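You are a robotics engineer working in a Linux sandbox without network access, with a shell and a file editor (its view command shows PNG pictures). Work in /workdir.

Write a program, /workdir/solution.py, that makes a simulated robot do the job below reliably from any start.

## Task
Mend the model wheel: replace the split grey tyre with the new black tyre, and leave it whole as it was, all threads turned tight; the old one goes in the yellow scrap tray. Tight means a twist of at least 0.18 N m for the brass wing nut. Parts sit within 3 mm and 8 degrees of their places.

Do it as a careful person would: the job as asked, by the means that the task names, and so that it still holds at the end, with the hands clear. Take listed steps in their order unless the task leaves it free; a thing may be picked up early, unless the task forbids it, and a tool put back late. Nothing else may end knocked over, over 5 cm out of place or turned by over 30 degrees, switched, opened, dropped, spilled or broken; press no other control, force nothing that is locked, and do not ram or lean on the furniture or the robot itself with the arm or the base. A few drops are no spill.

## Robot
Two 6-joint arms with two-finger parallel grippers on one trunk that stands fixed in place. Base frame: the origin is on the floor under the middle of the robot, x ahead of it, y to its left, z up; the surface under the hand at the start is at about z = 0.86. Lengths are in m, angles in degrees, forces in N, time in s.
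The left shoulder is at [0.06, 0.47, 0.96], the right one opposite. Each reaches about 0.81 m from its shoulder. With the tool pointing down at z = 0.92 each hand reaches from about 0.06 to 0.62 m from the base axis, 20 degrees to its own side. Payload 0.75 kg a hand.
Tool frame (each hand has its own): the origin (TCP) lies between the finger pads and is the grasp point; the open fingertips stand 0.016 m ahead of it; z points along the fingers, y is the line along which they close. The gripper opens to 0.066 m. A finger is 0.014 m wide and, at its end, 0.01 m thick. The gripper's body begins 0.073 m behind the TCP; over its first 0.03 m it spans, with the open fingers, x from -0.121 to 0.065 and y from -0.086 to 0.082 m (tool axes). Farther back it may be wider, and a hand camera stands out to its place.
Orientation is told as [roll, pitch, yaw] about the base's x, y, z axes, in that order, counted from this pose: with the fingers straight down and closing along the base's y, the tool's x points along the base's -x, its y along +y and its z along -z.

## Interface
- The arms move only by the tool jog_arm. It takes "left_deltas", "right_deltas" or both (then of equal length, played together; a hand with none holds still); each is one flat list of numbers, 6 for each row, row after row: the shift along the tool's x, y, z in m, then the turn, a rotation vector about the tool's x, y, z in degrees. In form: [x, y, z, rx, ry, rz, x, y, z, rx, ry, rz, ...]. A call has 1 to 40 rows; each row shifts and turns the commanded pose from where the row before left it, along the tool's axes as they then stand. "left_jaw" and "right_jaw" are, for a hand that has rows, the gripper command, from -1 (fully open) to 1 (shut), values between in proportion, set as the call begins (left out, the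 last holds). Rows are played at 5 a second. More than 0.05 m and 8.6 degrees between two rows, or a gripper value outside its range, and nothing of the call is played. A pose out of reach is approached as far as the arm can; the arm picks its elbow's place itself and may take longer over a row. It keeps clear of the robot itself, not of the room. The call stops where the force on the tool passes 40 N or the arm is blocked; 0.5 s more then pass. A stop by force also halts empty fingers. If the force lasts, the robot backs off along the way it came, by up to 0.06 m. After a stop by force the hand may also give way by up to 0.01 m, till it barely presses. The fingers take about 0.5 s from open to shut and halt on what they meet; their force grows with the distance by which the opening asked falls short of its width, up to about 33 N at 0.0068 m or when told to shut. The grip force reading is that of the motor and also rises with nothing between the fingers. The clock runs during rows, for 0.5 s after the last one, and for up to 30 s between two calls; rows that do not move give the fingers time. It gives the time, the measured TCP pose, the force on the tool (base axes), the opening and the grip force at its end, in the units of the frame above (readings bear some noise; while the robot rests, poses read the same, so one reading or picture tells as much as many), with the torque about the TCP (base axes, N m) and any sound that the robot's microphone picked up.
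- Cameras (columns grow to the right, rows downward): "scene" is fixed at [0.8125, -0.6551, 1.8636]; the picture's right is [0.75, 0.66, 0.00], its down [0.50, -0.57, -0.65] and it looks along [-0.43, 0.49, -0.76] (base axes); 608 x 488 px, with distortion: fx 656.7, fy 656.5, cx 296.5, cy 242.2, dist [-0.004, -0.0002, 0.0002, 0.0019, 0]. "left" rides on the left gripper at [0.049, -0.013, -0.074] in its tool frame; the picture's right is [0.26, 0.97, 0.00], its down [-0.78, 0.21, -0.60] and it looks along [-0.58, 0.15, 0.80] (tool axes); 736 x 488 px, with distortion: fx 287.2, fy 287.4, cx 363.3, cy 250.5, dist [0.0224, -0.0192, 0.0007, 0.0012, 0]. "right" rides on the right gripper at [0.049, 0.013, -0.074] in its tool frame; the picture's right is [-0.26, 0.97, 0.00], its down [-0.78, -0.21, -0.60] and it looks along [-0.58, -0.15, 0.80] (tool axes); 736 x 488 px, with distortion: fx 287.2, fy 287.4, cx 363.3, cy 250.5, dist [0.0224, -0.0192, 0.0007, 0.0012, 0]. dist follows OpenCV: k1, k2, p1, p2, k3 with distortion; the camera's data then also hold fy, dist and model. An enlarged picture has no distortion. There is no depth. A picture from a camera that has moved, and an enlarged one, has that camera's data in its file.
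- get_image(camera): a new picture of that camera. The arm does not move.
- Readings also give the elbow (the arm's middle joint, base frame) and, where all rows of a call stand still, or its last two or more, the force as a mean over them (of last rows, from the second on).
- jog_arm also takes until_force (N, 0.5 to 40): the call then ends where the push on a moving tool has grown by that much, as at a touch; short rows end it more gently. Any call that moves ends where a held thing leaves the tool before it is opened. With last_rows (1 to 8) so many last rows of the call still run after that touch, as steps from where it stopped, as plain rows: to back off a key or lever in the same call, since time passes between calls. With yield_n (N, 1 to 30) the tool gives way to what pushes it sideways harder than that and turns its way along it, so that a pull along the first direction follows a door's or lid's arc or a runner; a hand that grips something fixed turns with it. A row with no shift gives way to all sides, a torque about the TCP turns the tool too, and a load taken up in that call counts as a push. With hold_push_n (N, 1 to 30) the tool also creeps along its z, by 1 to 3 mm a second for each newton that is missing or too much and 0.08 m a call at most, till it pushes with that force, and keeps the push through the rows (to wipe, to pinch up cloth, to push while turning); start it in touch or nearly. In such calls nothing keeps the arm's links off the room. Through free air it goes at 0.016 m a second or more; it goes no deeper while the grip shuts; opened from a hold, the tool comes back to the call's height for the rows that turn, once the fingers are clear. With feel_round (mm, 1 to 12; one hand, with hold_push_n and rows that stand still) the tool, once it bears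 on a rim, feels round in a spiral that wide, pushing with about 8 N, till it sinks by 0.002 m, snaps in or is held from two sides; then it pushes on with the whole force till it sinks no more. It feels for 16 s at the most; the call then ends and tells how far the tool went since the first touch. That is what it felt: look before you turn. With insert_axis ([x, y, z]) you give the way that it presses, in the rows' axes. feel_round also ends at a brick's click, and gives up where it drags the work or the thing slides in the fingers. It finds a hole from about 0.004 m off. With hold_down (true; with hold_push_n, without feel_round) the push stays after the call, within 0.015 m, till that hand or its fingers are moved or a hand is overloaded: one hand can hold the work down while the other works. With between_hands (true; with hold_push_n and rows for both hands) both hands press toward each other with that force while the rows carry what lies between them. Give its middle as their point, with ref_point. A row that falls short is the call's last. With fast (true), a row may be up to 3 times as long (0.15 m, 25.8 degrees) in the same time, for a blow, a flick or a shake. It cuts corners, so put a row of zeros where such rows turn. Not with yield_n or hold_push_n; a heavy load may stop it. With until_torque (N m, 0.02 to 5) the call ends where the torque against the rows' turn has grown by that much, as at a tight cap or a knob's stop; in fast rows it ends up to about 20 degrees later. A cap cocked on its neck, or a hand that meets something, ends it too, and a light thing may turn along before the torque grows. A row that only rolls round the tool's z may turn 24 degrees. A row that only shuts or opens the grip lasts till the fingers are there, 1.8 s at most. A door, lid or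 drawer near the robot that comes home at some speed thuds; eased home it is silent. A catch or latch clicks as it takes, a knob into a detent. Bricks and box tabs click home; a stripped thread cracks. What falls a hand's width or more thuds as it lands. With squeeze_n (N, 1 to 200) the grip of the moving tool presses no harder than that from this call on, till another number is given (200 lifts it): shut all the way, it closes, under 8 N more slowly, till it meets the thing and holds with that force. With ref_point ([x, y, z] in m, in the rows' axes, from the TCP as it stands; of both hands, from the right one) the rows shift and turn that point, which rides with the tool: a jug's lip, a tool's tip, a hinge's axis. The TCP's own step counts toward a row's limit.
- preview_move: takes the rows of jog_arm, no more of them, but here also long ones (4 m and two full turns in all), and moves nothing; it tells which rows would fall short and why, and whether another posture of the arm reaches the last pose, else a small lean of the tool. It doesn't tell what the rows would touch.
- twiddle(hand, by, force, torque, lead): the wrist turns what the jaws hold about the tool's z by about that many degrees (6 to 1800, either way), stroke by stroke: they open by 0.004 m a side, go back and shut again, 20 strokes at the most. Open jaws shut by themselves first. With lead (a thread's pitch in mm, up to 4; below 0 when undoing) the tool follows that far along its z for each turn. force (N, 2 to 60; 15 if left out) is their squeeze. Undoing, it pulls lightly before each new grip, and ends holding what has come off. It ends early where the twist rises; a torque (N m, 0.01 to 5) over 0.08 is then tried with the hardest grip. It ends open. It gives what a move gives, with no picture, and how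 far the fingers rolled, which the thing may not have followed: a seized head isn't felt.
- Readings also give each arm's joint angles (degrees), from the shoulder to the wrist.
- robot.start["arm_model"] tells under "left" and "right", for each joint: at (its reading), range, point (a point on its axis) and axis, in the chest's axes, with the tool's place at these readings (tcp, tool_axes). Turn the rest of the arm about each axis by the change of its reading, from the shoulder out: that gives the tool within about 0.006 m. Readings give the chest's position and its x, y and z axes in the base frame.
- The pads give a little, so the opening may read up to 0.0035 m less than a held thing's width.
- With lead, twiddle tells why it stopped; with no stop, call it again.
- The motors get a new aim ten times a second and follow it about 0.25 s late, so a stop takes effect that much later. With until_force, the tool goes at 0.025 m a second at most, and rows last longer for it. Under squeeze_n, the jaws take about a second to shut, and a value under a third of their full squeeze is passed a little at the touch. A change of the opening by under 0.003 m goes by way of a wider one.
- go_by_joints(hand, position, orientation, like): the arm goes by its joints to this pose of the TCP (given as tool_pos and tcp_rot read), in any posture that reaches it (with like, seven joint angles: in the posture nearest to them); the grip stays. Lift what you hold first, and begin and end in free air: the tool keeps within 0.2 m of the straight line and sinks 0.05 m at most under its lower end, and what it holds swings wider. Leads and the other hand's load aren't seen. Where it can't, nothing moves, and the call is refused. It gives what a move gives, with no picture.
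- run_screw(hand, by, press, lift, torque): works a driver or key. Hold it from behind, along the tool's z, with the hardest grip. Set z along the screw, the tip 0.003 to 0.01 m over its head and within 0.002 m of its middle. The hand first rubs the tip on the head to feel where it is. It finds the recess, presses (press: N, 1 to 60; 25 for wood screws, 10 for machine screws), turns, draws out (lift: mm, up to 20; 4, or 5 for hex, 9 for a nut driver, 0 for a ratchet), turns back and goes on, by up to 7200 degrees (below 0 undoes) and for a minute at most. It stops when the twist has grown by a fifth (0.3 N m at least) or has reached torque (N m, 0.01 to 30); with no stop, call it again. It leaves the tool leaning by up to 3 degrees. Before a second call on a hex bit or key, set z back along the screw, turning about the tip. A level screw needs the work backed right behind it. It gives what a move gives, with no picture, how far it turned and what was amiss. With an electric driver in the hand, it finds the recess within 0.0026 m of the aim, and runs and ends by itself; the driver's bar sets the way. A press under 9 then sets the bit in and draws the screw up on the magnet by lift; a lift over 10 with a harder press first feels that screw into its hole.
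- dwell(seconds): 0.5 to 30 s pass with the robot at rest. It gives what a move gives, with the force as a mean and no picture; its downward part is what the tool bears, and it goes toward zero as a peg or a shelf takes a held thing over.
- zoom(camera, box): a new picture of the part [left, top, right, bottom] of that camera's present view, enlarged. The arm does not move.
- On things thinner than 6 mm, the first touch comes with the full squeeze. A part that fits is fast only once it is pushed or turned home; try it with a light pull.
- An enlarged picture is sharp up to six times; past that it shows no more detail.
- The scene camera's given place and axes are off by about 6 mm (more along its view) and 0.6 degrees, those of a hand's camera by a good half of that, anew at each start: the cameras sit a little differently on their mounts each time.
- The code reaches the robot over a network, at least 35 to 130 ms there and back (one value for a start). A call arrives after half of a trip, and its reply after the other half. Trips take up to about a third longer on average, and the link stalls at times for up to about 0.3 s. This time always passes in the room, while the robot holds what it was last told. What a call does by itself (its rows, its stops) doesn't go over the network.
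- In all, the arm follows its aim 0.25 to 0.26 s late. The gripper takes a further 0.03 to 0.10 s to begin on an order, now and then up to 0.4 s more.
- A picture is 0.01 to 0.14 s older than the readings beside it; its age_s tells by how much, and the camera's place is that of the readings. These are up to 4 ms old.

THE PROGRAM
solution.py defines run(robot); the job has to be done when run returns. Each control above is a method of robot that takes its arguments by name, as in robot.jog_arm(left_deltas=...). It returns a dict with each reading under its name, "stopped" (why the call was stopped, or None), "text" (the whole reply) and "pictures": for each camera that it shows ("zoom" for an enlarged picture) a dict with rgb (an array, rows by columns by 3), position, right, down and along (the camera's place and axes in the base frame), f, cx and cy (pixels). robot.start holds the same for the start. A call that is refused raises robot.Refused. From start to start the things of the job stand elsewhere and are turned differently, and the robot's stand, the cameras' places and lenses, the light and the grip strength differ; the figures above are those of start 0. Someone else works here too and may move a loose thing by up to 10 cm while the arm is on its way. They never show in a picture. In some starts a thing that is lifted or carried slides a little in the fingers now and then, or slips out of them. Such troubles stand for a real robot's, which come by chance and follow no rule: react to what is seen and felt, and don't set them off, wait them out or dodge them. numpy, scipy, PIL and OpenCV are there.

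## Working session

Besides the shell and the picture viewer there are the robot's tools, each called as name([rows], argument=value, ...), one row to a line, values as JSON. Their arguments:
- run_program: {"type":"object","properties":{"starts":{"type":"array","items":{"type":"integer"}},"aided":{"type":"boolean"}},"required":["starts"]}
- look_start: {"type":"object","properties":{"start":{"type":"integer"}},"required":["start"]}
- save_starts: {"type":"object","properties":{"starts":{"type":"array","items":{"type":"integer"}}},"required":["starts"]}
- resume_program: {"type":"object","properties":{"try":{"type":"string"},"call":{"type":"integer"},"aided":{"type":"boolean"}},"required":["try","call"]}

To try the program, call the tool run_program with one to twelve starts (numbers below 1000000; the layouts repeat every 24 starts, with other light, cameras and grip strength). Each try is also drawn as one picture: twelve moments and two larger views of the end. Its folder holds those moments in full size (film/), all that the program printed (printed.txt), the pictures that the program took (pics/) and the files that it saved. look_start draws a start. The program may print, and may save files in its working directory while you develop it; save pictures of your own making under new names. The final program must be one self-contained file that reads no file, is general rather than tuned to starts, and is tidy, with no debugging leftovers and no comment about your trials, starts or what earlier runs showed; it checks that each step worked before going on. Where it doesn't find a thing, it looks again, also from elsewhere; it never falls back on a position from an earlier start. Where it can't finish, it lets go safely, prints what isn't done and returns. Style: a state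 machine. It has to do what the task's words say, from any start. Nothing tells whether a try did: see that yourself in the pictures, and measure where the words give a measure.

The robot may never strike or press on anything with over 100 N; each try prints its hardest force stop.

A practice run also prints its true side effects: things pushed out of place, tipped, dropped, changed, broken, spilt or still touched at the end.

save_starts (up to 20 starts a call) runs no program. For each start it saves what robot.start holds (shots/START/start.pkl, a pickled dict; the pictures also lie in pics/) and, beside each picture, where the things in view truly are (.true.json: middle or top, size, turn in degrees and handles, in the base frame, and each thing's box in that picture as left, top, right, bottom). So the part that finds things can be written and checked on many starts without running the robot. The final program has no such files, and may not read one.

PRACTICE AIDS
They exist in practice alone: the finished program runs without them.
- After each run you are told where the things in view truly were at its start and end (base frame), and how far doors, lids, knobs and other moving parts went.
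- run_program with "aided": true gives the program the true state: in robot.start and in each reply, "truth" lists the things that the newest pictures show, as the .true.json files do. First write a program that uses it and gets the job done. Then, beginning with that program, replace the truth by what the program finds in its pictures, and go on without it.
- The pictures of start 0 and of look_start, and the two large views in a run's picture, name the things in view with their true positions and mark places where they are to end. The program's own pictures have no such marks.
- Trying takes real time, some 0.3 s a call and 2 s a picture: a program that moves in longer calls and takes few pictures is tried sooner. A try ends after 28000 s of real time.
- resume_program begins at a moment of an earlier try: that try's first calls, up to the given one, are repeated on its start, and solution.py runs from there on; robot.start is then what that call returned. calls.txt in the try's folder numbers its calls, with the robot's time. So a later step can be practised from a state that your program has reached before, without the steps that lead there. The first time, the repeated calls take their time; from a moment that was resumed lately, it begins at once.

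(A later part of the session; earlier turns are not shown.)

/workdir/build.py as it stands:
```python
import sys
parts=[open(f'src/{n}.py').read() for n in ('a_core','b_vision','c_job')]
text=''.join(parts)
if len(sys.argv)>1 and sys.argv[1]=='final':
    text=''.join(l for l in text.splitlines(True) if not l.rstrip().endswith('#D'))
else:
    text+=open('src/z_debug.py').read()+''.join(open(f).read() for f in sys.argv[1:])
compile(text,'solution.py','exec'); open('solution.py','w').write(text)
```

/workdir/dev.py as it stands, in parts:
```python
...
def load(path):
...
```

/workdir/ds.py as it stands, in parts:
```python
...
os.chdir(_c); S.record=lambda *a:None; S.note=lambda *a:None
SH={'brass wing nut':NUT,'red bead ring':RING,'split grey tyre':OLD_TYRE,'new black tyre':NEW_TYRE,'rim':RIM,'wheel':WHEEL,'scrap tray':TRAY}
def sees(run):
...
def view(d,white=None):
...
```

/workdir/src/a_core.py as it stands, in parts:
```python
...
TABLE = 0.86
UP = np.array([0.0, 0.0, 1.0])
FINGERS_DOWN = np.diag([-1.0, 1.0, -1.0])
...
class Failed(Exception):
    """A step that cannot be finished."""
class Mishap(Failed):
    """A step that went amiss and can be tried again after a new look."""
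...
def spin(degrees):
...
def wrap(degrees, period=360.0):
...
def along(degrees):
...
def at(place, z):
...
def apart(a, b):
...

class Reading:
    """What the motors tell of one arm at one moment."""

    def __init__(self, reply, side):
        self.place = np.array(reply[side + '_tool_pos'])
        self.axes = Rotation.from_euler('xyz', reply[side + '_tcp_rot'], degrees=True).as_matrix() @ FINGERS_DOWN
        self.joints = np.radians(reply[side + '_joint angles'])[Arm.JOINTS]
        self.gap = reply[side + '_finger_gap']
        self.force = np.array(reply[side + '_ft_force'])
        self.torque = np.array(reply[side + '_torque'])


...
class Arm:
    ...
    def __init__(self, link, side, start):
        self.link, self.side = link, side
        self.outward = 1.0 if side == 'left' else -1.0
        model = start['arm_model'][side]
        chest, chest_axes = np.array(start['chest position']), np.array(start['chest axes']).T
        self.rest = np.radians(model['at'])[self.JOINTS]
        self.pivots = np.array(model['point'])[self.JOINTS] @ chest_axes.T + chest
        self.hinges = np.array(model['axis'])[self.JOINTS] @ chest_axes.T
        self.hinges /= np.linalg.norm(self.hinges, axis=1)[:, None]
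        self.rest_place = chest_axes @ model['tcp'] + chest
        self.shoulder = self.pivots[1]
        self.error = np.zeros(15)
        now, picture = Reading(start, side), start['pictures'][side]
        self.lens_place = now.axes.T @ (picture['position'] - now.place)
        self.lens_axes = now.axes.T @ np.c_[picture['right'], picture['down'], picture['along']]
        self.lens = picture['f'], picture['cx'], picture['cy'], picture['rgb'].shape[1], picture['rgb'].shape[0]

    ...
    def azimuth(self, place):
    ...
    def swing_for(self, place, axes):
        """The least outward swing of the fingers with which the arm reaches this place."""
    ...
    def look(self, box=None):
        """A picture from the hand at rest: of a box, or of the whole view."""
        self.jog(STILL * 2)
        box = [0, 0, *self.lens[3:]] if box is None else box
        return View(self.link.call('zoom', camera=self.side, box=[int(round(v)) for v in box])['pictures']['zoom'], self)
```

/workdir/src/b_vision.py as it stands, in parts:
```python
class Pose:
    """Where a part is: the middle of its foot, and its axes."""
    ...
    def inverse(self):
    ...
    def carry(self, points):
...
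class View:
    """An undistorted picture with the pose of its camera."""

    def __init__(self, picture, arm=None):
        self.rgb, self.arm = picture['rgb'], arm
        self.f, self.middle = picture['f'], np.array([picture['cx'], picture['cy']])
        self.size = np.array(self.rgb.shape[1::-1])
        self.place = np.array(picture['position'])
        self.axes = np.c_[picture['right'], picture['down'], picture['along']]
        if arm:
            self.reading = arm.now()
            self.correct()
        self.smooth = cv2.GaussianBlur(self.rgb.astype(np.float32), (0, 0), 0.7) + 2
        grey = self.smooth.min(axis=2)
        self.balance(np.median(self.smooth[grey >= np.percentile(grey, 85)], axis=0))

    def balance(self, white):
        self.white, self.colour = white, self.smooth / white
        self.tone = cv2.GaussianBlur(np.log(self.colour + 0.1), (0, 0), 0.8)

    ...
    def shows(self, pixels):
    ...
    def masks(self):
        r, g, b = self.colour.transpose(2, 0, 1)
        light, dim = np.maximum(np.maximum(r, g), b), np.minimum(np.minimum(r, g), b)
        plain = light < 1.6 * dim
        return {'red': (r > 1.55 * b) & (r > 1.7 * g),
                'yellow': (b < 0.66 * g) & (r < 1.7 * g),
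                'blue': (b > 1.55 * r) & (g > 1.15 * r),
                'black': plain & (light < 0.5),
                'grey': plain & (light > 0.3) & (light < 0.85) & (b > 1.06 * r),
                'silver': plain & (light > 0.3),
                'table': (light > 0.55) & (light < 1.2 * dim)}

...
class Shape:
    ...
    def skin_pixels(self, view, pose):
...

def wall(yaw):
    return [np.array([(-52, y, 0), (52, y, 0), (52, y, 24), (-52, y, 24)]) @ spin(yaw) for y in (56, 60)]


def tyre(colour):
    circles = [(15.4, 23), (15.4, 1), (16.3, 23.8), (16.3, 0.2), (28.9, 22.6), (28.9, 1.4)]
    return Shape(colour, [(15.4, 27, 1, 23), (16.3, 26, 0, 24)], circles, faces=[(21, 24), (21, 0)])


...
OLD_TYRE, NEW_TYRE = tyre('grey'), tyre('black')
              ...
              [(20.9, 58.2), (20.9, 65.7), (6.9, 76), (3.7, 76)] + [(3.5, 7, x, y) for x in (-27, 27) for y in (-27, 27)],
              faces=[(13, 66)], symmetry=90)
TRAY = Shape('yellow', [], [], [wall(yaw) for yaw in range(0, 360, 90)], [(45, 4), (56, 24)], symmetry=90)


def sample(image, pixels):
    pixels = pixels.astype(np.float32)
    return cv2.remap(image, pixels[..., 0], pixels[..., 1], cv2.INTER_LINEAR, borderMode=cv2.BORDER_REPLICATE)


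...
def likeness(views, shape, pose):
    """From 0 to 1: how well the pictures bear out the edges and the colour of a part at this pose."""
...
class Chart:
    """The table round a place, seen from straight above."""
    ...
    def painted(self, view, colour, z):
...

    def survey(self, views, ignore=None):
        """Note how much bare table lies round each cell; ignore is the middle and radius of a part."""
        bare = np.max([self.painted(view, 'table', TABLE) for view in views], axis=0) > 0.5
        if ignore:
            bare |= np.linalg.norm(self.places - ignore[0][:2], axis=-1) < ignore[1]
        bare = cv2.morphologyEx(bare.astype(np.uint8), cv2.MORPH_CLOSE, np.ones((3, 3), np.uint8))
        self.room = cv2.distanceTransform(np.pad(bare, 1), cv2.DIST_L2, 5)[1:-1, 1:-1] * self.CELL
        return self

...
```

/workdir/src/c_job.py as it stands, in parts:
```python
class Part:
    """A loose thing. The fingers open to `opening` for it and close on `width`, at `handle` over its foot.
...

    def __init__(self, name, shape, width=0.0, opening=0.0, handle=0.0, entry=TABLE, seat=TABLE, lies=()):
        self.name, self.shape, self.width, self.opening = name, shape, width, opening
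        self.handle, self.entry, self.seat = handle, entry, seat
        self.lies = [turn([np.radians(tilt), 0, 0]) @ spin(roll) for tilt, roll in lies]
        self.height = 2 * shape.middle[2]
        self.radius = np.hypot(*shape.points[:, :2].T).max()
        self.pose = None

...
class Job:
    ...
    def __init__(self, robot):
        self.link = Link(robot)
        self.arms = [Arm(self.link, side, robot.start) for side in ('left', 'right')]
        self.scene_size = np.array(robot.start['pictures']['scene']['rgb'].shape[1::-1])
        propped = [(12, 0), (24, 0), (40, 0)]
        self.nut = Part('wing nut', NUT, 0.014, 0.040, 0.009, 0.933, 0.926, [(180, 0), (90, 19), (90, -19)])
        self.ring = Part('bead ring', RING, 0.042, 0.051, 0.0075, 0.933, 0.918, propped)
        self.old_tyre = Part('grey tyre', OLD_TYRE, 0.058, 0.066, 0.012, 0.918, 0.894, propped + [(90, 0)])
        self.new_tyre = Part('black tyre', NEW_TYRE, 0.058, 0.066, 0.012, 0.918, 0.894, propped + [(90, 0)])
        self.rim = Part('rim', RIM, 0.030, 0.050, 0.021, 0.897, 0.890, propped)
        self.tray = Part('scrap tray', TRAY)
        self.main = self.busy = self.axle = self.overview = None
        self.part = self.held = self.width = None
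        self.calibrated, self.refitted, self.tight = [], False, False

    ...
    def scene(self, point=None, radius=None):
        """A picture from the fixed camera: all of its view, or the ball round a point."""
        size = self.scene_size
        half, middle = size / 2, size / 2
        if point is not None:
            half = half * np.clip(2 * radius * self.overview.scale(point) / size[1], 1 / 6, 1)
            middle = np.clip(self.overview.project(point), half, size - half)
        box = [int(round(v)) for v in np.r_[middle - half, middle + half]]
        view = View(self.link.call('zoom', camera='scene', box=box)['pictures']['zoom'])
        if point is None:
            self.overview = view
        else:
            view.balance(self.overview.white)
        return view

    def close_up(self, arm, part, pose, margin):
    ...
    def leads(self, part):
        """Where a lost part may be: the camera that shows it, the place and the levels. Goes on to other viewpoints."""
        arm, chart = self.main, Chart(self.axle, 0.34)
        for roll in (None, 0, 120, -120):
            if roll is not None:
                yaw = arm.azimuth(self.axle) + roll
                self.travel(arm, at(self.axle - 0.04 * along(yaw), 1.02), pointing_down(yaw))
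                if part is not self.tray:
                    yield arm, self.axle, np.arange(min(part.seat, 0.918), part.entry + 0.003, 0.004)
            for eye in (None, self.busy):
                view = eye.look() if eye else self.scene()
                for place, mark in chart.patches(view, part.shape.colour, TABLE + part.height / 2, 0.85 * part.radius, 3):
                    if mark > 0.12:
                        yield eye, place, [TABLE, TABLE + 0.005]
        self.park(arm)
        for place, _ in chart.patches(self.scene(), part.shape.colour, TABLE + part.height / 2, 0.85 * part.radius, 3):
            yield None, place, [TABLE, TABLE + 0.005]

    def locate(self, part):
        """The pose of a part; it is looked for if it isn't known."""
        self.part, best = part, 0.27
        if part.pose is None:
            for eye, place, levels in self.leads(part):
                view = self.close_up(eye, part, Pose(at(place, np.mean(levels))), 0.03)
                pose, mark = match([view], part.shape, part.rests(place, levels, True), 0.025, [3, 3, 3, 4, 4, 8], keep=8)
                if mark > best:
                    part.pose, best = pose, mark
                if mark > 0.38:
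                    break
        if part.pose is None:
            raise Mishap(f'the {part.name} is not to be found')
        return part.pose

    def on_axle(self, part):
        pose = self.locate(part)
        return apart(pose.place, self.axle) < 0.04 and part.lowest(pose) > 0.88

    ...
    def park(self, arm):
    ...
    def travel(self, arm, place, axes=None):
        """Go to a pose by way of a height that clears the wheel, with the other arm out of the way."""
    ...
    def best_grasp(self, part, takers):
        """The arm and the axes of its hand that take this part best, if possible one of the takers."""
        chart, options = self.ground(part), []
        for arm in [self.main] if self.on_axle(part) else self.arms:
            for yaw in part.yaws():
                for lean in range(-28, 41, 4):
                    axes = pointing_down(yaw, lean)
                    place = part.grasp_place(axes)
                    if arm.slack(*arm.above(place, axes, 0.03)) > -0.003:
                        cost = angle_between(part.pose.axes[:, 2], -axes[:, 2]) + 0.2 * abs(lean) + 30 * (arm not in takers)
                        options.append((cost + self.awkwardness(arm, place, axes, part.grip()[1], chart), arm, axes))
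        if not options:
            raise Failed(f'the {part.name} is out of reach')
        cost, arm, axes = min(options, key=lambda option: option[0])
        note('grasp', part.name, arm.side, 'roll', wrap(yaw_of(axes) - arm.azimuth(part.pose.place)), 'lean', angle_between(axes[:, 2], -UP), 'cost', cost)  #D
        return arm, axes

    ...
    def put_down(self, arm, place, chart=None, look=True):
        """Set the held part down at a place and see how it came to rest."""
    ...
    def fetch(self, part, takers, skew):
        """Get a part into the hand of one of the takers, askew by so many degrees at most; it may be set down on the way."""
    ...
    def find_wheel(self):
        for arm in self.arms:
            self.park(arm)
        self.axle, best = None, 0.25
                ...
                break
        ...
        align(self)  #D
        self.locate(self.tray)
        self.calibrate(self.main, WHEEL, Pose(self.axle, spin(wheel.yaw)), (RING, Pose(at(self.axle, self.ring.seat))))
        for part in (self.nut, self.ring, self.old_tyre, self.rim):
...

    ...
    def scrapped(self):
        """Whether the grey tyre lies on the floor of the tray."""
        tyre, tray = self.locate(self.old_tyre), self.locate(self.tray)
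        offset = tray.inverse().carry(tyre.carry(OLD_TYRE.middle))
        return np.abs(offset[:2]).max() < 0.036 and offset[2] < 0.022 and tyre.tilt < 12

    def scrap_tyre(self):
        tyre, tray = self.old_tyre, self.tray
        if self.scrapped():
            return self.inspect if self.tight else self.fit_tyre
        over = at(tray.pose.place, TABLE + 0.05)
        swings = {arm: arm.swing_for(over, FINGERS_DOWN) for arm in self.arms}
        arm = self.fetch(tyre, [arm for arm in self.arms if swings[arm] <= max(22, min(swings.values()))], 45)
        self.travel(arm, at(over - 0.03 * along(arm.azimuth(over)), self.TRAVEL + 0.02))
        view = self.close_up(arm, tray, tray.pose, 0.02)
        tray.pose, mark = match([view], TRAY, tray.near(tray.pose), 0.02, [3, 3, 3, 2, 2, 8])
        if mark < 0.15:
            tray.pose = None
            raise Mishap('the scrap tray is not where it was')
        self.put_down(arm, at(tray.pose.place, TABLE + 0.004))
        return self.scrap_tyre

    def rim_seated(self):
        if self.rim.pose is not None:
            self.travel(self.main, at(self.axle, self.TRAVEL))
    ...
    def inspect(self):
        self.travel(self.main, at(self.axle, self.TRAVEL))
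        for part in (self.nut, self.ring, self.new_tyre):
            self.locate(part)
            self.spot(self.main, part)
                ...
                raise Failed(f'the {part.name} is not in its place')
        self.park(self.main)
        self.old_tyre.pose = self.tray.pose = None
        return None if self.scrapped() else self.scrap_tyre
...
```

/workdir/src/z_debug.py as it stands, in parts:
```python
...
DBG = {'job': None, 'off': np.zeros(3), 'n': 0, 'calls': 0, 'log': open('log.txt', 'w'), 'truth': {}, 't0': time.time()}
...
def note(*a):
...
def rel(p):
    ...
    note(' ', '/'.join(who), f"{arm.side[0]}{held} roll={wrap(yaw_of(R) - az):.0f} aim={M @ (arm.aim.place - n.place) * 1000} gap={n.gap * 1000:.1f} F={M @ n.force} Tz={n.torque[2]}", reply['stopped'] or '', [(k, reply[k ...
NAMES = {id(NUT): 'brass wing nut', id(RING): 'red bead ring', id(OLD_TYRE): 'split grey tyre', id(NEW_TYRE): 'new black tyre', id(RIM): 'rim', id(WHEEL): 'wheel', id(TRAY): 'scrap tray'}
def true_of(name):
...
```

View /workdir/tmp/a.png

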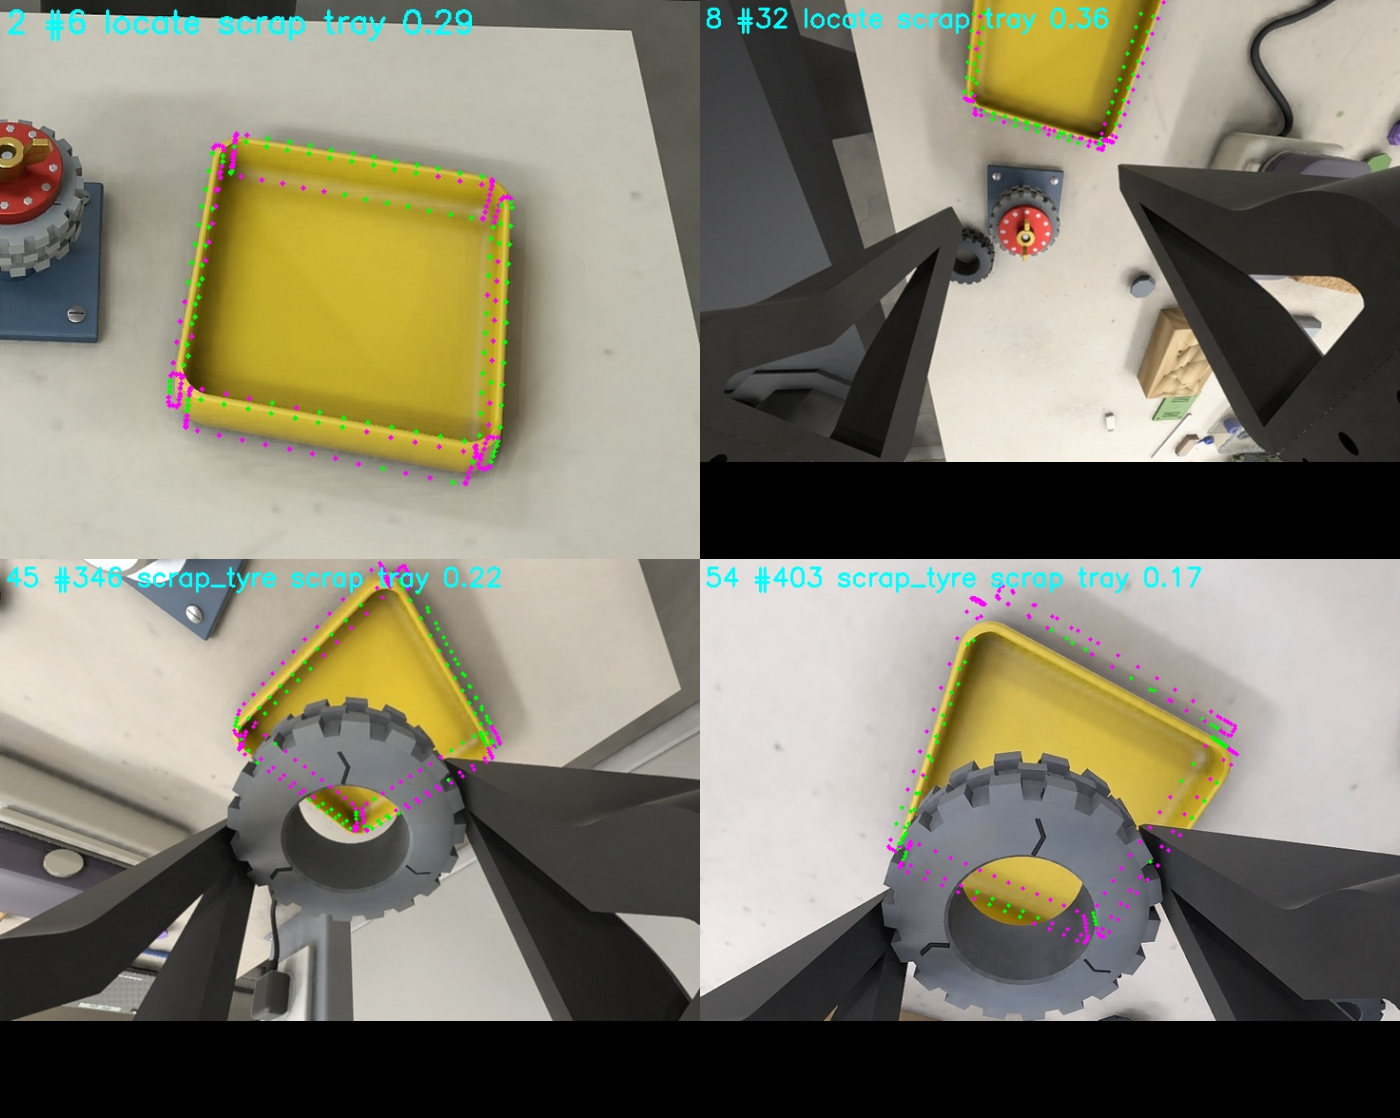

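```bash
cd /workdir && cat > ed.py <<'E'
class Ed:
    def __init__(s,f): s.f='/workdir/src/'+f+'.py'; s.s=open(s.f).read()
    def rep(s,a,b,n=1):
        assert a in s.s,a
        s.s=s.s.replace(a,b) if n==0 else s.s.replace(a,b,n); return s
    def between(s,a,b,new):
        i=s.s.index(a); j=s.s.index(b,i+1) if b else len(s.s); s.s=s.s[:i]+new+s.s[j:]; return s
    def save(s): open(s.f,'w').write(s.s)
E
python3 - <<'E'
from ed import Ed
e=Ed('a_core')
e.rep("""        self.lens = picture['f']""","""        self.white = white_of(picture['rgb'])
        self.lens = picture['f']""")
e.rep("['pictures']['zoom'], self)","['pictures']['zoom'], self.white, self)")
e.rep('''class Reading:''','''def white_of(rgb):
    """The colour of the palest part of a picture: that of the table, if enough of it shows."""
    pale = rgb.min(axis=2)
    return np.median(rgb[pale >= np.percentile(pale, 85)], axis=0) + 2.0


class Reading:''')
e.save()
e=Ed('b_vision')
e.rep('def __init__(self, picture, arm=None):','def __init__(self, picture, white, arm=None):')
e.rep('"""An undistorted picture with the pose of its camera."""','"""An undistorted picture with the pose of its camera; white is how that camera shows the table."""')
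e.between("        self.smooth = cv2.GaussianBlur","        self.tone =","""        self.white = white * np.clip(white_of(self.rgb)[1] / white[1], 0.8, 1.1)
        self.colour = (cv2.GaussianBlur(self.rgb.astype(np.float32), (0, 0), 0.7) + 2) / self.white.astype(np.float32)
""")
e.rep("'black': plain & (light < 0.5)","'black': plain & (g < 0.39)").rep("'grey': plain & (light > 0.3) & (light < 0.85)","'grey': plain & (g > 0.39) & (g < 0.85)")
e.between("def wall(yaw):","def tyre(","").between("TRAY = Shape","\n\n\ndef sample","").rep("symmetry=90)\n\n\n\ndef sample","symmetry=90)\n\n\ndef sample")
e.rep("faces=[(21, 24), (21, 0)]","faces=[(22, 24), (22, 0)]")
e.rep('''    def survey(self''','''    def square(self, views, colour, z, side):
        """The pose of a square patch of this colour on the table, and how much of it shows."""
        signs = np.clip(sum(self.painted(view, colour, z) - self.painted(view, 'table', z) for view in views), -1, 1)
        count = int(0.72 * side / self.CELL)
        grid, found = np.mgrid[-count:count + 1, -count:count + 1].transpose(1, 2, 0) * self.CELL, []
        for yaw in range(0, 90, 5):
            inside = (np.abs(grid @ spin(yaw)[:2, :2]).max(axis=-1) < side / 2).astype(np.float32)
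            marks = cv2.filter2D(signs, -1, inside / inside.sum(), borderType=cv2.BORDER_CONSTANT)
            found.append((Pose(at(self.places[marks > marks.max() - 0.02].mean(axis=0), TABLE), spin(yaw)), marks.max()))
        return max(found, key=lambda entry: entry[1])

    def survey(self''')
e.save()
e=Ed('c_job')
e.rep("        self.tray = Part('scrap tray', TRAY)\n","").rep("self.axle = self.overview = None","self.axle = self.tray = self.overview = None")
e.rep("""        self.scene_size = np.array(robot.start['pictures']['scene']['rgb'].shape[1::-1])
""","""        first = robot.start['pictures']['scene']['rgb']
        self.scene_size, self.scene_white = np.array(first.shape[1::-1]), white_of(first)
""")
e.rep("['pictures']['zoom'])\n","['pictures']['zoom'], self.scene_white)\n").rep("""        else:
            view.balance(self.overview.white)
""","")
e.rep("def __init__(self, name, shape, width=0.0, opening=0.0, handle=0.0, entry=TABLE, seat=TABLE, lies=()):","def __init__(self, name, shape, width, opening, handle, entry, seat, lies):")
e.rep("""                if part is not self.tray:
                    yield""","""                yield""")
e.rep("part, 0.27","part, 0.3").rep("        self.locate(self.tray)\n","        self.see_tray([self.overview])\n")
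e.rep('''    def on_axle(self, part):''','''    def see_tray(self, views):
        self.tray, mark = Chart(self.axle, 0.34).square(views, 'yellow', TABLE + 0.018, 0.12)
        note('tray', rel(self.tray.place), self.tray.yaw, mark, true_of('tray') and rel(true_of('tray')['centre'] + DBG['off']))  #D
        if mark < 0.25:
            self.tray = None
            raise Mishap('the scrap tray is not to be seen')

    def on_axle(self, part):''')
e.rep("""        tyre, tray = self.locate(self.old_tyre), self.locate(self.tray)
        offset = tray.inverse()""","""        if self.tray is None:
            self.park(self.busy)
            self.see_tray([self.scene()])
        tyre = self.locate(self.old_tyre)
        offset = self.tray.inverse()""")
e.between("    def scrap_tyre(self):","    def rim_seated",'''    def scrap_tyre(self):
        if self.scrapped():
            return self.inspect if self.tight else self.fit_tyre
        swings = {arm: arm.swing_for(self.tray.place + 0.05 * UP, FINGERS_DOWN) for arm in self.arms}
        takers = [arm for arm in self.arms if swings[arm] <= max(22, min(swings.values()))]
        arm = self.fetch(self.old_tyre, takers, 45)
        for _ in range(3):
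            place = self.tray.place
            self.travel(arm, at(place - 0.03 * along(arm.azimuth(place)), self.TRAVEL + 0.02))
            self.see_tray([self.scene(), arm.look()])
            if apart(place, self.tray.place) < 0.015:
                break
        if arm.swing_for(self.tray.place + 0.05 * UP, FINGERS_DOWN) > 36:
            raise Mishap('the scrap tray is beyond this arm')
        self.put_down(arm, self.tray.place + 0.004 * UP)
        return self.scrap_tyre

''')
e.rep("for part in (self.nut, self.ring, self.new_tyre):\n            self.locate","for part in (self.nut, self.ring):\n            self.locate")
e.rep("""        self.park(self.main)
        self.old_tyre.pose = self.tray.pose = None""","""        self.old_tyre.pose = self.tray = None""")
e.rep("raise Failed(f'the {part.name} is out of reach')","raise Mishap(f'the {part.name} is out of reach')")
e.save()
e=Ed('z_debug'); e.rep(", id(TRAY): 'scrap tray'",""); e.save()
E
python3 build.py; sed -i "s/,'scrap tray':TRAY//; s/    v=View(dict(rgb=\(.*\)along=A\[:,2\]))/    v=View(dict(rgb=\1along=A[:,2]),whites(d,j))/; s/    v.own=v.white.*//" ds.py
cat >> ds.py <<'E'
def whites(d,j):
    run=d['run']; W={c:white_of(cv2.imread(f'/workdir/runs/{run}/pics/000_{c}.png')[:,:,::-1]) for c in('left','right','scene')}
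    if not d['tool']: return W['scene']
    t=Pose(*d['tool']); return W['left' if t.inverse().carry(d['place'])[1]<0 else 'right']
E
cat > t20.py <<'E'
from ds import *
for run in ('027_start5','027_start1','027_start2','027_start6','025_start4','025_start18'):
  out=[]
  for d in sees(run):
    if 'tyre' in d['name'] and (d['who'] in('spot','in_hand','search') or d['m']>.3):
        v=view(d); P=Pose(*d['pose']); px=OLD_TYRE.skin_pixels(v,P).astype(int)
        g=np.median(v.colour[px[:,1],px[:,0],1]) if len(px) else 0
        out.append(f"{d['n']}{d['who'][0]}{'' if d['tool'] else 'S'}:{d['name'].split()[1][0]} g={g:.2f} {likeness([v],OLD_TYRE,P):.2f}/{likeness([v],NEW_TYRE,P):.2f}")
  print(run,' | '.join(out))
for s in range(0,24):
    st=pickle.load(open(f'/workdir/shots/{s}/start.pkl','rb'))
    print(s,[white_of(st['pictures'][c]['rgb']).astype(int).tolist() for c in('scene','left','right')],end=' ')
    d=json.load(open(glob.glob(f'/workdir/shots/{s}/pics/*scene*.true.json')[0])); d=d if isinstance(d,list) else d['things']
    t=[t for t in d if 'tray' in t['name'] and 'centre' in t][0]; p=st['pictures']['scene']
    P,m=Chart([.42,0],.34).square([View(p,white_of(p['rgb']))],'yellow',.878,.12); print((P.place-t['centre'])[:2]*1000,round(wrap(P.yaw-t['yaw'],90)),round(m,2))
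E
python3 t20.py
```

```text
027_start5 41s:g g=0.59 0.48/0.11 | 42i:g g=0.43 0.61/0.19 | 43s:g g=0.66 0.56/0.12 | 45c:g g=0.66 0.05/0.03 | 46c:g g=0.59 0.08/0.03 | 47c:g g=0.63 0.22/0.05 | 48t:g g=0.62 0.54/0.14 | 49t:g g=0.67 0.04/0.02 | 50t:g g=0.60 0.08/0.03 | 51t:g g=0.64 0.21/0.04 | 52s:g g=0.64 0.57/0.13 | 53i:g g=0.56 0.59/0.14 | 55i:g g=0.52 0.61/0.15 | 56s:g g=0.69 0.59/0.12 | 83l:g g=0.35 0.16/0.63 | 84s:g g=0.30 0.23/0.58 | 85i:g g=0.30 0.30/0.56 | 86s:g g=0.35 0.30/0.48 | 87s:g g=0.27 0.13/0.66 | 88i:g g=0.20 0.12/0.60 | 90i:g g=0.24 0.12/0.60 | 91s:g g=0.31 0.06/0.19
027_start1 43s:g g=0.56 0.46/0.11 | 44i:g g=0.46 0.57/0.22 | 46i:g g=0.44 0.54/0.22 | 47s:g g=0.57 0.55/0.11 | 49lS:g g=0.72 0.58/0.14 | 50lS:b g=0.27 0.12/0.60 | 52s:b g=0.29 0.30/0.53 | 53i:b g=0.24 0.25/0.59 | 54i:b g=0.21 0.12/0.59 | 55s:b g=0.26 0.18/0.49 | 78s:b g=0.20 0.03/0.08 | 81lS:b g=0.33 0.08/0.37 | 82s:b g=0.19 0.03/0.06 | 85lS:b g=0.33 0.08/0.36 | 86s:b g=0.16 0.03/0.05 | 89lS:b g=0.33 0.08/0.38 | 90s:b g=0.16 0.03/0.06 | 93lS:b g=0.33 0.08/0.37 | 94s:b g=0.15 0.04/0.06
027_start2 45s:g g=0.60 0.49/0.10 | 46i:g g=0.45 0.59/0.23 | 48i:g g=0.43 0.59/0.21 | 49s:g g=0.68 0.58/0.12 | 54l:g g=0.31 0.15/0.46
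027_start6 44s:g g=0.61 0.50/0.12 | 45i:g g=0.49 0.60/0.12 | 47i:g g=0.49 0.60/0.14 | 48s:g g=0.69 0.56/0.12 | 51lS:g g=0.56 0.36/0.19 | 52s:g g=0.35 0.08/0.10 | 55lS:g g=0.55 0.32/0.20 | 62lS:g g=0.56 0.34/0.20 | 63s:g g=0.33 0.08/0.11 | 66lS:g g=0.55 0.33/0.19 | 69l:g g=0.30 0.10/0.48
025_start4 30s:g g=0.57 0.48/0.10 | 31i:g g=0.44 0.35/0.26 | 32i:g g=0.47 0.47/0.21 | 34sS:b g=0.31 0.09/0.17 | 35sS:b g=0.31 0.21/0.40 | 36s:b g=0.23 0.11/0.55 | 37i:b g=0.21 0.12/0.58 | 38i:b g=0.18 0.12/0.60 | 39s:b g=0.24 0.11/0.53
025_start18 30s:g g=0.63 0.49/0.11 | 31i:g g=0.48 0.45/0.11 | 32i:g g=0.57 0.57/0.14 | 34sS:b g=0.34 0.12/0.58 | 35s:b g=0.29 0.29/0.58 | 36i:b g=0.28 0.24/0.57 | 37i:b g=0.28 0.29/0.57 | 38s:b g=0.32 0.26/0.46
0 [[240, 224, 205], [213, 203, 188], [257, 250, 233]] [  4.4 -16. ] 1 1.0
1 [[208, 207, 191], [207, 204, 185], [243, 234, 216]] [13.9 12.9] -1 1.0
2 [[230, 221, 220], [238, 223, 218], [224, 224, 226]] [3.7 1. ] 0 0.99
3 [[241, 232, 222], [233, 234, 229], [192, 188, 183]] [-3. -3.] 1 0.99
4 [[245, 242, 229], [218, 217, 205], [256, 254, 235]] [2. 1.] 0 0.99
5 [[222, 236, 247], [204, 226, 245], [221, 216, 214]] [3.8 2.9] -2 0.99
6 [[240, 244, 244], [242, 227, 212], [230, 232, 230]] [-2.  4.] 2 0.99
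7 [[238, 238, 242], [251, 242, 234], [238, 235, 238]] [-4.2  9.6] 0 1.0
8 [[231, 224, 209], [200, 198, 188], [229, 231, 225]] [-4.  -0.2] -1 1.0
9 [[219, 231, 239], [232, 230, 228], [240, 238, 240]] [-3.3  6.4] 1 1.0
10 [[220, 218, 208], [226, 215, 203], [222, 214, 203]] [9.9 1.3] -1 0.93
11 [[241, 231, 221], [241, 244, 235], [217, 221, 218]] [ 1.2 -2.3] 2 1.0
12 [[238, 235, 231], [190, 203, 207], [249, 234, 225]] [ 2.  -0.6] 1 0.91
13 [[237, 233, 228], [230, 233, 220], [214, 206, 197]] [-1.2 -1.9] -3 1.0
14 [[257, 257, 257], [228, 243, 246], [205, 206, 200]] [7.1 3. ] 0 0.99
15 [[224, 222, 212], [217, 206, 193], [218, 209, 196]] [10.6 -5.4] -1 0.99
16 [[225, 225, 220], [239, 254, 252], [228, 224, 219]] [-0.2  3.5] 1 0.99
17 [[250, 244, 232], [247, 238, 213], [240, 255, 253]] [  2. -11.] -2 0.99
18 [[215, 214, 216], [217, 216, 216], [241, 240, 235]] [-6.   0.8] -2 1.0
19 [[227, 224, 211], [214, 226, 228], [195, 189, 183]] [4.3 1.9] -2 1.0
20 [[228, 228, 221], [257, 257, 257], [257, 257, 256]] [-9.1 13.8] -1 0.99
21 [[232, 226, 221], [203, 196, 188], [257, 256, 255]] [-8. -2.] 0 0.99
22 [[212, 210, 203], [239, 245, 238], [212, 202, 190]] [14.8 -2.4] 1 1.0
23 [[253, 256, 256], [228, 228, 219], [214, 214, 208]] [-1.3 -8. ] -4 1.0
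```

```bash
cd /workdir && ls && wc -l src/*.py && cat build.py && cat src/a_core.py
```

```text
__pycache__
base.py
body.py
build.py
dev.py
ds.py
e1.py
ed.py
lg.sh
lib.py
log.txt
pics
runs
shots
show.py
solution.py
src
start0
t1.py
t10.py
t11.py
t12.py
t13.py
t14.py
t15.py
t16.py
t17.py
t18.py
t19.py
t2.py
t20.py
t3.py
t4.py
t5.py
t6.py
t7.py
t8.py
t9.py
tmp
vis.py
  292 src/a_core.py
  360 src/b_vision.py
  644 src/c_job.py
   75 src/x_explore.py
   70 src/z_debug.py
 1441 total
import sys
parts=[open(f'src/{n}.py').read() for n in ('a_core','b_vision','c_job')]
text=''.join(parts)
if len(sys.argv)>1 and sys.argv[1]=='final':
    text=''.join(l for l in text.splitlines(True) if not l.rstrip().endswith('#D'))
else:
    text+=open('src/z_debug.py').read()+''.join(open(f).read() for f in sys.argv[1:])
compile(text,'solution.py','exec'); open('solution.py','w').write(text)
from functools import cached_property

import cv2
import numpy as np
from scipy.spatial import ConvexHull
from scipy.spatial.transform import Rotation

TABLE = 0.86
UP = np.array([0.0, 0.0, 1.0])
FINGERS_DOWN = np.diag([-1.0, 1.0, -1.0])
STILL = [0.0] * 6


class Failed(Exception):
    """A step that cannot be finished."""


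class Mishap(Failed):
    """A step that went amiss and can be tried again after a new look."""


def turn(rotvec):
    return Rotation.from_rotvec(rotvec).as_matrix()


def rotvec_of(matrix):
    return Rotation.from_matrix(matrix).as_rotvec()


def angle_between(a, b):
    return np.degrees(np.arccos(np.clip(np.dot(a, b), -1, 1)))


def spin(degrees):
    return turn(UP * np.radians(degrees))


def wrap(degrees, period=360.0):
    return (degrees + period / 2) % period - period / 2


def bearing(vector):
    return np.degrees(np.arctan2(vector[1], vector[0]))


def along(degrees):
    return np.array([np.cos(np.radians(degrees)), np.sin(np.radians(degrees)), 0.0])


def at(place, z):
    return np.array([place[0], place[1], z])


def apart(a, b):
    return float(np.hypot(a[0] - b[0], a[1] - b[1]))


def yaw_of(axes):
    return bearing(spin(-90) @ axes[:, 1])


def pointing_down(yaw, lean=0.0):
    """Tool axes with the fingers down, or leaning out by some degrees toward the yaw."""
    return spin(yaw) @ turn([0.0, -np.radians(lean), 0.0]) @ FINGERS_DOWN


def righting(axis):
    """The least turn that stands this axis upright."""
    return Rotation.align_vectors([UP], [axis])[0].as_matrix()


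def ball(centre, radius):
    ways = np.array([way for way in np.ndindex(3, 3, 3) if way != (1, 1, 1)]) - 1
    return centre + radius * ways / np.linalg.norm(ways, axis=1)[:, None]


def white_of(rgb):
    """The colour of the palest part of a picture: that of the table, if enough of it shows."""
    pale = rgb.min(axis=2)
    return np.median(rgb[pale >= np.percentile(pale, 85)], axis=0) + 2.0


class Reading:
    """What the motors tell of one arm at one moment."""

    def __init__(self, reply, side):
        self.place = np.array(reply[side + '_tool_pos'])
        self.axes = Rotation.from_euler('xyz', reply[side + '_tcp_rot'], degrees=True).as_matrix() @ FINGERS_DOWN
        self.joints = np.radians(reply[side + '_joint angles'])[Arm.JOINTS]
        self.gap = reply[side + '_finger_gap']
        self.force = np.array(reply[side + '_ft_force'])
        self.torque = np.array(reply[side + '_torque'])


class Link:
    """The line to the robot; it keeps the newest readings."""

    def __init__(self, robot):
        self.robot = robot
        self.reply = robot.start

    def call(self, control, **arguments):
        reply = getattr(self.robot, control)(**arguments)
        if 'left_tool_pos' in reply:
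            self.reply = reply
        return reply


class Arm:
    JOINTS = [0, 1, 3, 4, 5, 6]
    HAND_LENGTH = 0.2
    STRETCH = 0.594
    TOUCH = 6.5

    def __init__(self, link, side, start):
        self.link, self.side = link, side
        self.outward = 1.0 if side == 'left' else -1.0
        model = start['arm_model'][side]
        chest, chest_axes = np.array(start['chest position']), np.array(start['chest axes']).T
        self.rest = np.radians(model['at'])[self.JOINTS]
        self.pivots = np.array(model['point'])[self.JOINTS] @ chest_axes.T + chest
        self.hinges = np.array(model['axis'])[self.JOINTS] @ chest_axes.T
        self.hinges /= np.linalg.norm(self.hinges, axis=1)[:, None]
        self.rest_place = chest_axes @ model['tcp'] + chest
        self.shoulder = self.pivots[1]
        self.error = np.zeros(15)
        now, picture = Reading(start, side), start['pictures'][side]
        self.lens_place = now.axes.T @ (picture['position'] - now.place)
        self.lens_axes = now.axes.T @ np.c_[picture['right'], picture['down'], picture['along']]
        self.white = white_of(picture['rgb'])
        self.lens = picture['f'], picture['cx'], picture['cy'], picture['rgb'].shape[1], picture['rgb'].shape[0]

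    def now(self):
        return Reading(self.link.reply, self.side)

    def chain(self, joints):
        """Tool place, tool turn since the start, and Jacobian of the place."""
        axes, shift, hinges, pivots = np.eye(3), np.zeros(3), [], []
        for hinge, pivot, angle in zip(self.hinges, self.pivots, joints - self.rest):
            hinges.append(axes @ hinge)
            pivots.append(axes @ pivot + shift)
            step = turn(hinge * angle)
            shift = shift + axes @ (pivot - step @ pivot)
            axes = axes @ step
        place = axes @ self.rest_place + shift
        return place, axes, np.cross(hinges, place - np.array(pivots)).T

    def pose(self, reading=None, error=None):
        """The tool's true pose: the reading with the joint offsets and the base shift put right."""
        reading = reading or self.now()
        error = self.error if error is None else error
        read_place, read_axes, _ = self.chain(reading.joints)
        true_place, true_axes, _ = self.chain(reading.joints + error[:6])
        return reading.place + true_place - read_place + error[6:9], true_axes @ read_axes.T @ reading.axes

    def azimuth(self, place):
        return bearing(place - self.shoulder)

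    def slack(self, place, axes):
        """How much of the arm's stretch is left over at this pose."""
        return self.STRETCH - np.linalg.norm(place - self.error[6:9] - self.HAND_LENGTH * axes[:, 2] - self.shoulder, axis=-1)

    def swung(self, place, axes, degrees):
        """These axes with the fingers swung away from the shoulder."""
        return turn(-along(self.azimuth(place) + 90) * np.radians(degrees)) @ axes

    def swing_for(self, place, axes):
        """The least outward swing of the fingers with which the arm reaches this place."""
        return next((swing for swing in range(0, 60, 2) if self.slack(place, self.swung(place, axes, swing)) > 0), 60)

    def reachable(self, place, axes):
        return place, self.swung(place, axes, self.swing_for(place, axes))

    def above(self, place, axes, height):
        """The pose from which the shoulder alone lets the tool down into this one."""
        return place + height * UP, self.swung(place, axes, np.degrees(height / apart(place, self.shoulder)))

    def rows_to(self, place, axes, step=0.03):
        start, start_axes = self.pose()
        skew = self.now().axes @ start_axes.T
        yaws = [self.azimuth(p) + wrap(yaw_of(a) - self.azimuth(p)) for p, a in ((start, start_axes), (place, axes))]
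        if abs(wrap(yaws[1] - yaws[0])) < 10:
            yaws[1] = yaws[0] + wrap(yaws[1] - yaws[0])
        leans = [rotvec_of(a @ pointing_down(y).T) for a, y in zip((start_axes, axes), yaws)]
        swing = abs(yaws[1] - yaws[0]) + np.degrees(np.linalg.norm(leans[1] - leans[0]))
        count = max(1, int(np.ceil(np.linalg.norm(place - start) / step)), int(np.ceil(swing / 8.2)))
        rows, before = [], start_axes
        for share in np.arange(1, count + 1) / count:
            after = turn(leans[0] + share * (leans[1] - leans[0])) @ pointing_down(yaws[0] + share * (yaws[1] - yaws[0]))
            rows += [*(skew @ before).T @ (place - start) / count, *np.degrees(rotvec_of(before.T @ after))]
            before = after
        return rows

    def jog(self, rows, jaw=None, **options):
        if jaw is not None:
            options[self.side + '_jaw'] = float(jaw)
        for first in range(0, len(rows), 240):
            reply = self.link.call('jog_arm', **{self.side + '_deltas': [float(v) for v in rows[first:first + 240]]}, **options)
            trace(self, rows[first:first + 240], reply)  #D
            if reply['stopped'] and 'until_torque' not in options:
                raise Mishap(reply['stopped'])
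        return reply

    def move(self, place, axes, step=0.03, **options):
        return self.jog(self.rows_to(place, axes, step), **options)

    def roll_angle(self):
        place, axes = self.pose()
        return wrap(yaw_of(axes) - self.azimuth(place))

    def roll_to(self, angle, step=20.0, **options):
        """Roll the hand alone; the angle is its yaw as seen from the shoulder."""
        degrees = self.roll_angle() - angle
        count = int(abs(degrees) / step) + 1
        return self.jog([0, 0, 0, 0, 0, degrees / count] * count, **options)

    def open_to(self, gap, wait=3):
        return self.jog(STILL * wait, jaw=np.clip(1 - gap / 0.033, -1, 1))

    def nudge(self, shift):
        """A small shift by waist, shoulder and wrist pitch alone, so that the other joints stay put."""
        now = self.now()
        before, before_axes, jacobian = self.chain(now.joints)
        change = np.zeros(6)
        change[[0, 1, 4]] = np.linalg.solve(jacobian[:, [0, 1, 4]], shift)
        after, after_axes, _ = self.chain(now.joints + change)
        return self.jog([*now.axes.T @ (after - before), *np.degrees(now.axes.T @ rotvec_of(after_axes @ before_axes.T))])

    def miss(self, goal, point=np.zeros(3)):
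        """The way from a point of the tool to the goal."""
        place, axes = self.pose()
        return goal - place - axes @ point

    def sideways(self, miss, slack=0.0003):
        """The share of a level miss that is worth putting right now."""
        azimuth = self.azimuth(self.pose()[0])
        ways = np.array([along(azimuth), along(azimuth + 90)])
        return np.clip(0.7 * (ways @ miss) * (np.abs(ways @ miss) > slack), -0.005, 0.005) @ ways

    def centre(self, goal, slack, point=np.zeros(3)):
        """Bring a point of the tool over the goal."""
        for _ in range(8):
            miss = self.miss(goal, point)
            if np.hypot(*miss[:2]) < slack:
                break
            self.nudge(self.sideways(miss, slack / 2))

    def approach(self, place, axes, height):
        """Come to rest about this far over a pose, ready to creep down into it."""
        for _ in range(5):
            here, here_axes = self.pose()
            wanted = self.reachable(*self.above(place, axes, here[2] - place[2]))[1]
            twist = np.degrees(np.linalg.norm(rotvec_of(wanted @ here_axes.T)))
            if apart(here, place) < 0.003 and abs(here[2] - place[2] - height) < 0.008 and twist < 1.3:
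                break
            self.move(*self.reachable(*self.above(place, axes, height)), step=0.015)

    def creep(self, goal, point=np.zeros(3), slack=0.0012, step=0.0025, ease=0.004):
        """Take a point of the tool straight up or down to the goal, against the joints' friction, or till it meets something.

        The last nudge takes the push out of the shoulder again, and by ease more, so that the hand stays put.
        """
        miss = self.miss(goal, point)
        sense, pending, waits = np.sign(miss[2]), 0.0, 0
        while miss[2] * sense > 0.0007 and pending < 0.04:
            waits = waits + 1 if np.hypot(*miss[:2]) > slack and waits < 3 else 0
            stride = 0.0 if waits else step
            self.nudge(self.sideways(miss, slack / 4) + UP * sense * stride)
            before, miss = miss, self.miss(goal, point)
            pending = 0.0 if (before[2] - miss[2]) * sense > 0.0007 else pending + stride
            if sense < 0 and pending and self.now().force[2] > self.TOUCH:
                break
        if ease:
            self.nudge(-UP * sense * (min(pending, 0.008) + ease))
        return abs(miss[2]) if miss[2] * sense > 0 else 0.0

    def box_round(self, points):
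        """The part of the hand camera's view that holds these points."""
        f, cx, cy, width, height = self.lens
        place, axes = self.pose()
        seen = ((points - place) @ axes - self.lens_place - self.error[9:12]) @ self.lens_axes
        pixels = [cx, cy] + f * seen[:, :2] / np.maximum(seen[:, 2:], 0.02)
        size = np.array([width, height])
        half = size / 2 * np.clip((np.ptp(pixels, axis=0) / size).max(), 1 / 6, 1)
        middle = np.clip((pixels.min(axis=0) + pixels.max(axis=0)) / 2, half, size - half)
        return np.r_[middle - half, middle + half]

    def look(self, box=None):
        """A picture from the hand at rest: of a box, or of the whole view."""
        self.jog(STILL * 2)
        box = [0, 0, *self.lens[3:]] if box is None else box
        return View(self.link.call('zoom', camera=self.side, box=[int(round(v)) for v in box])['pictures']['zoom'], self.white, self)
```

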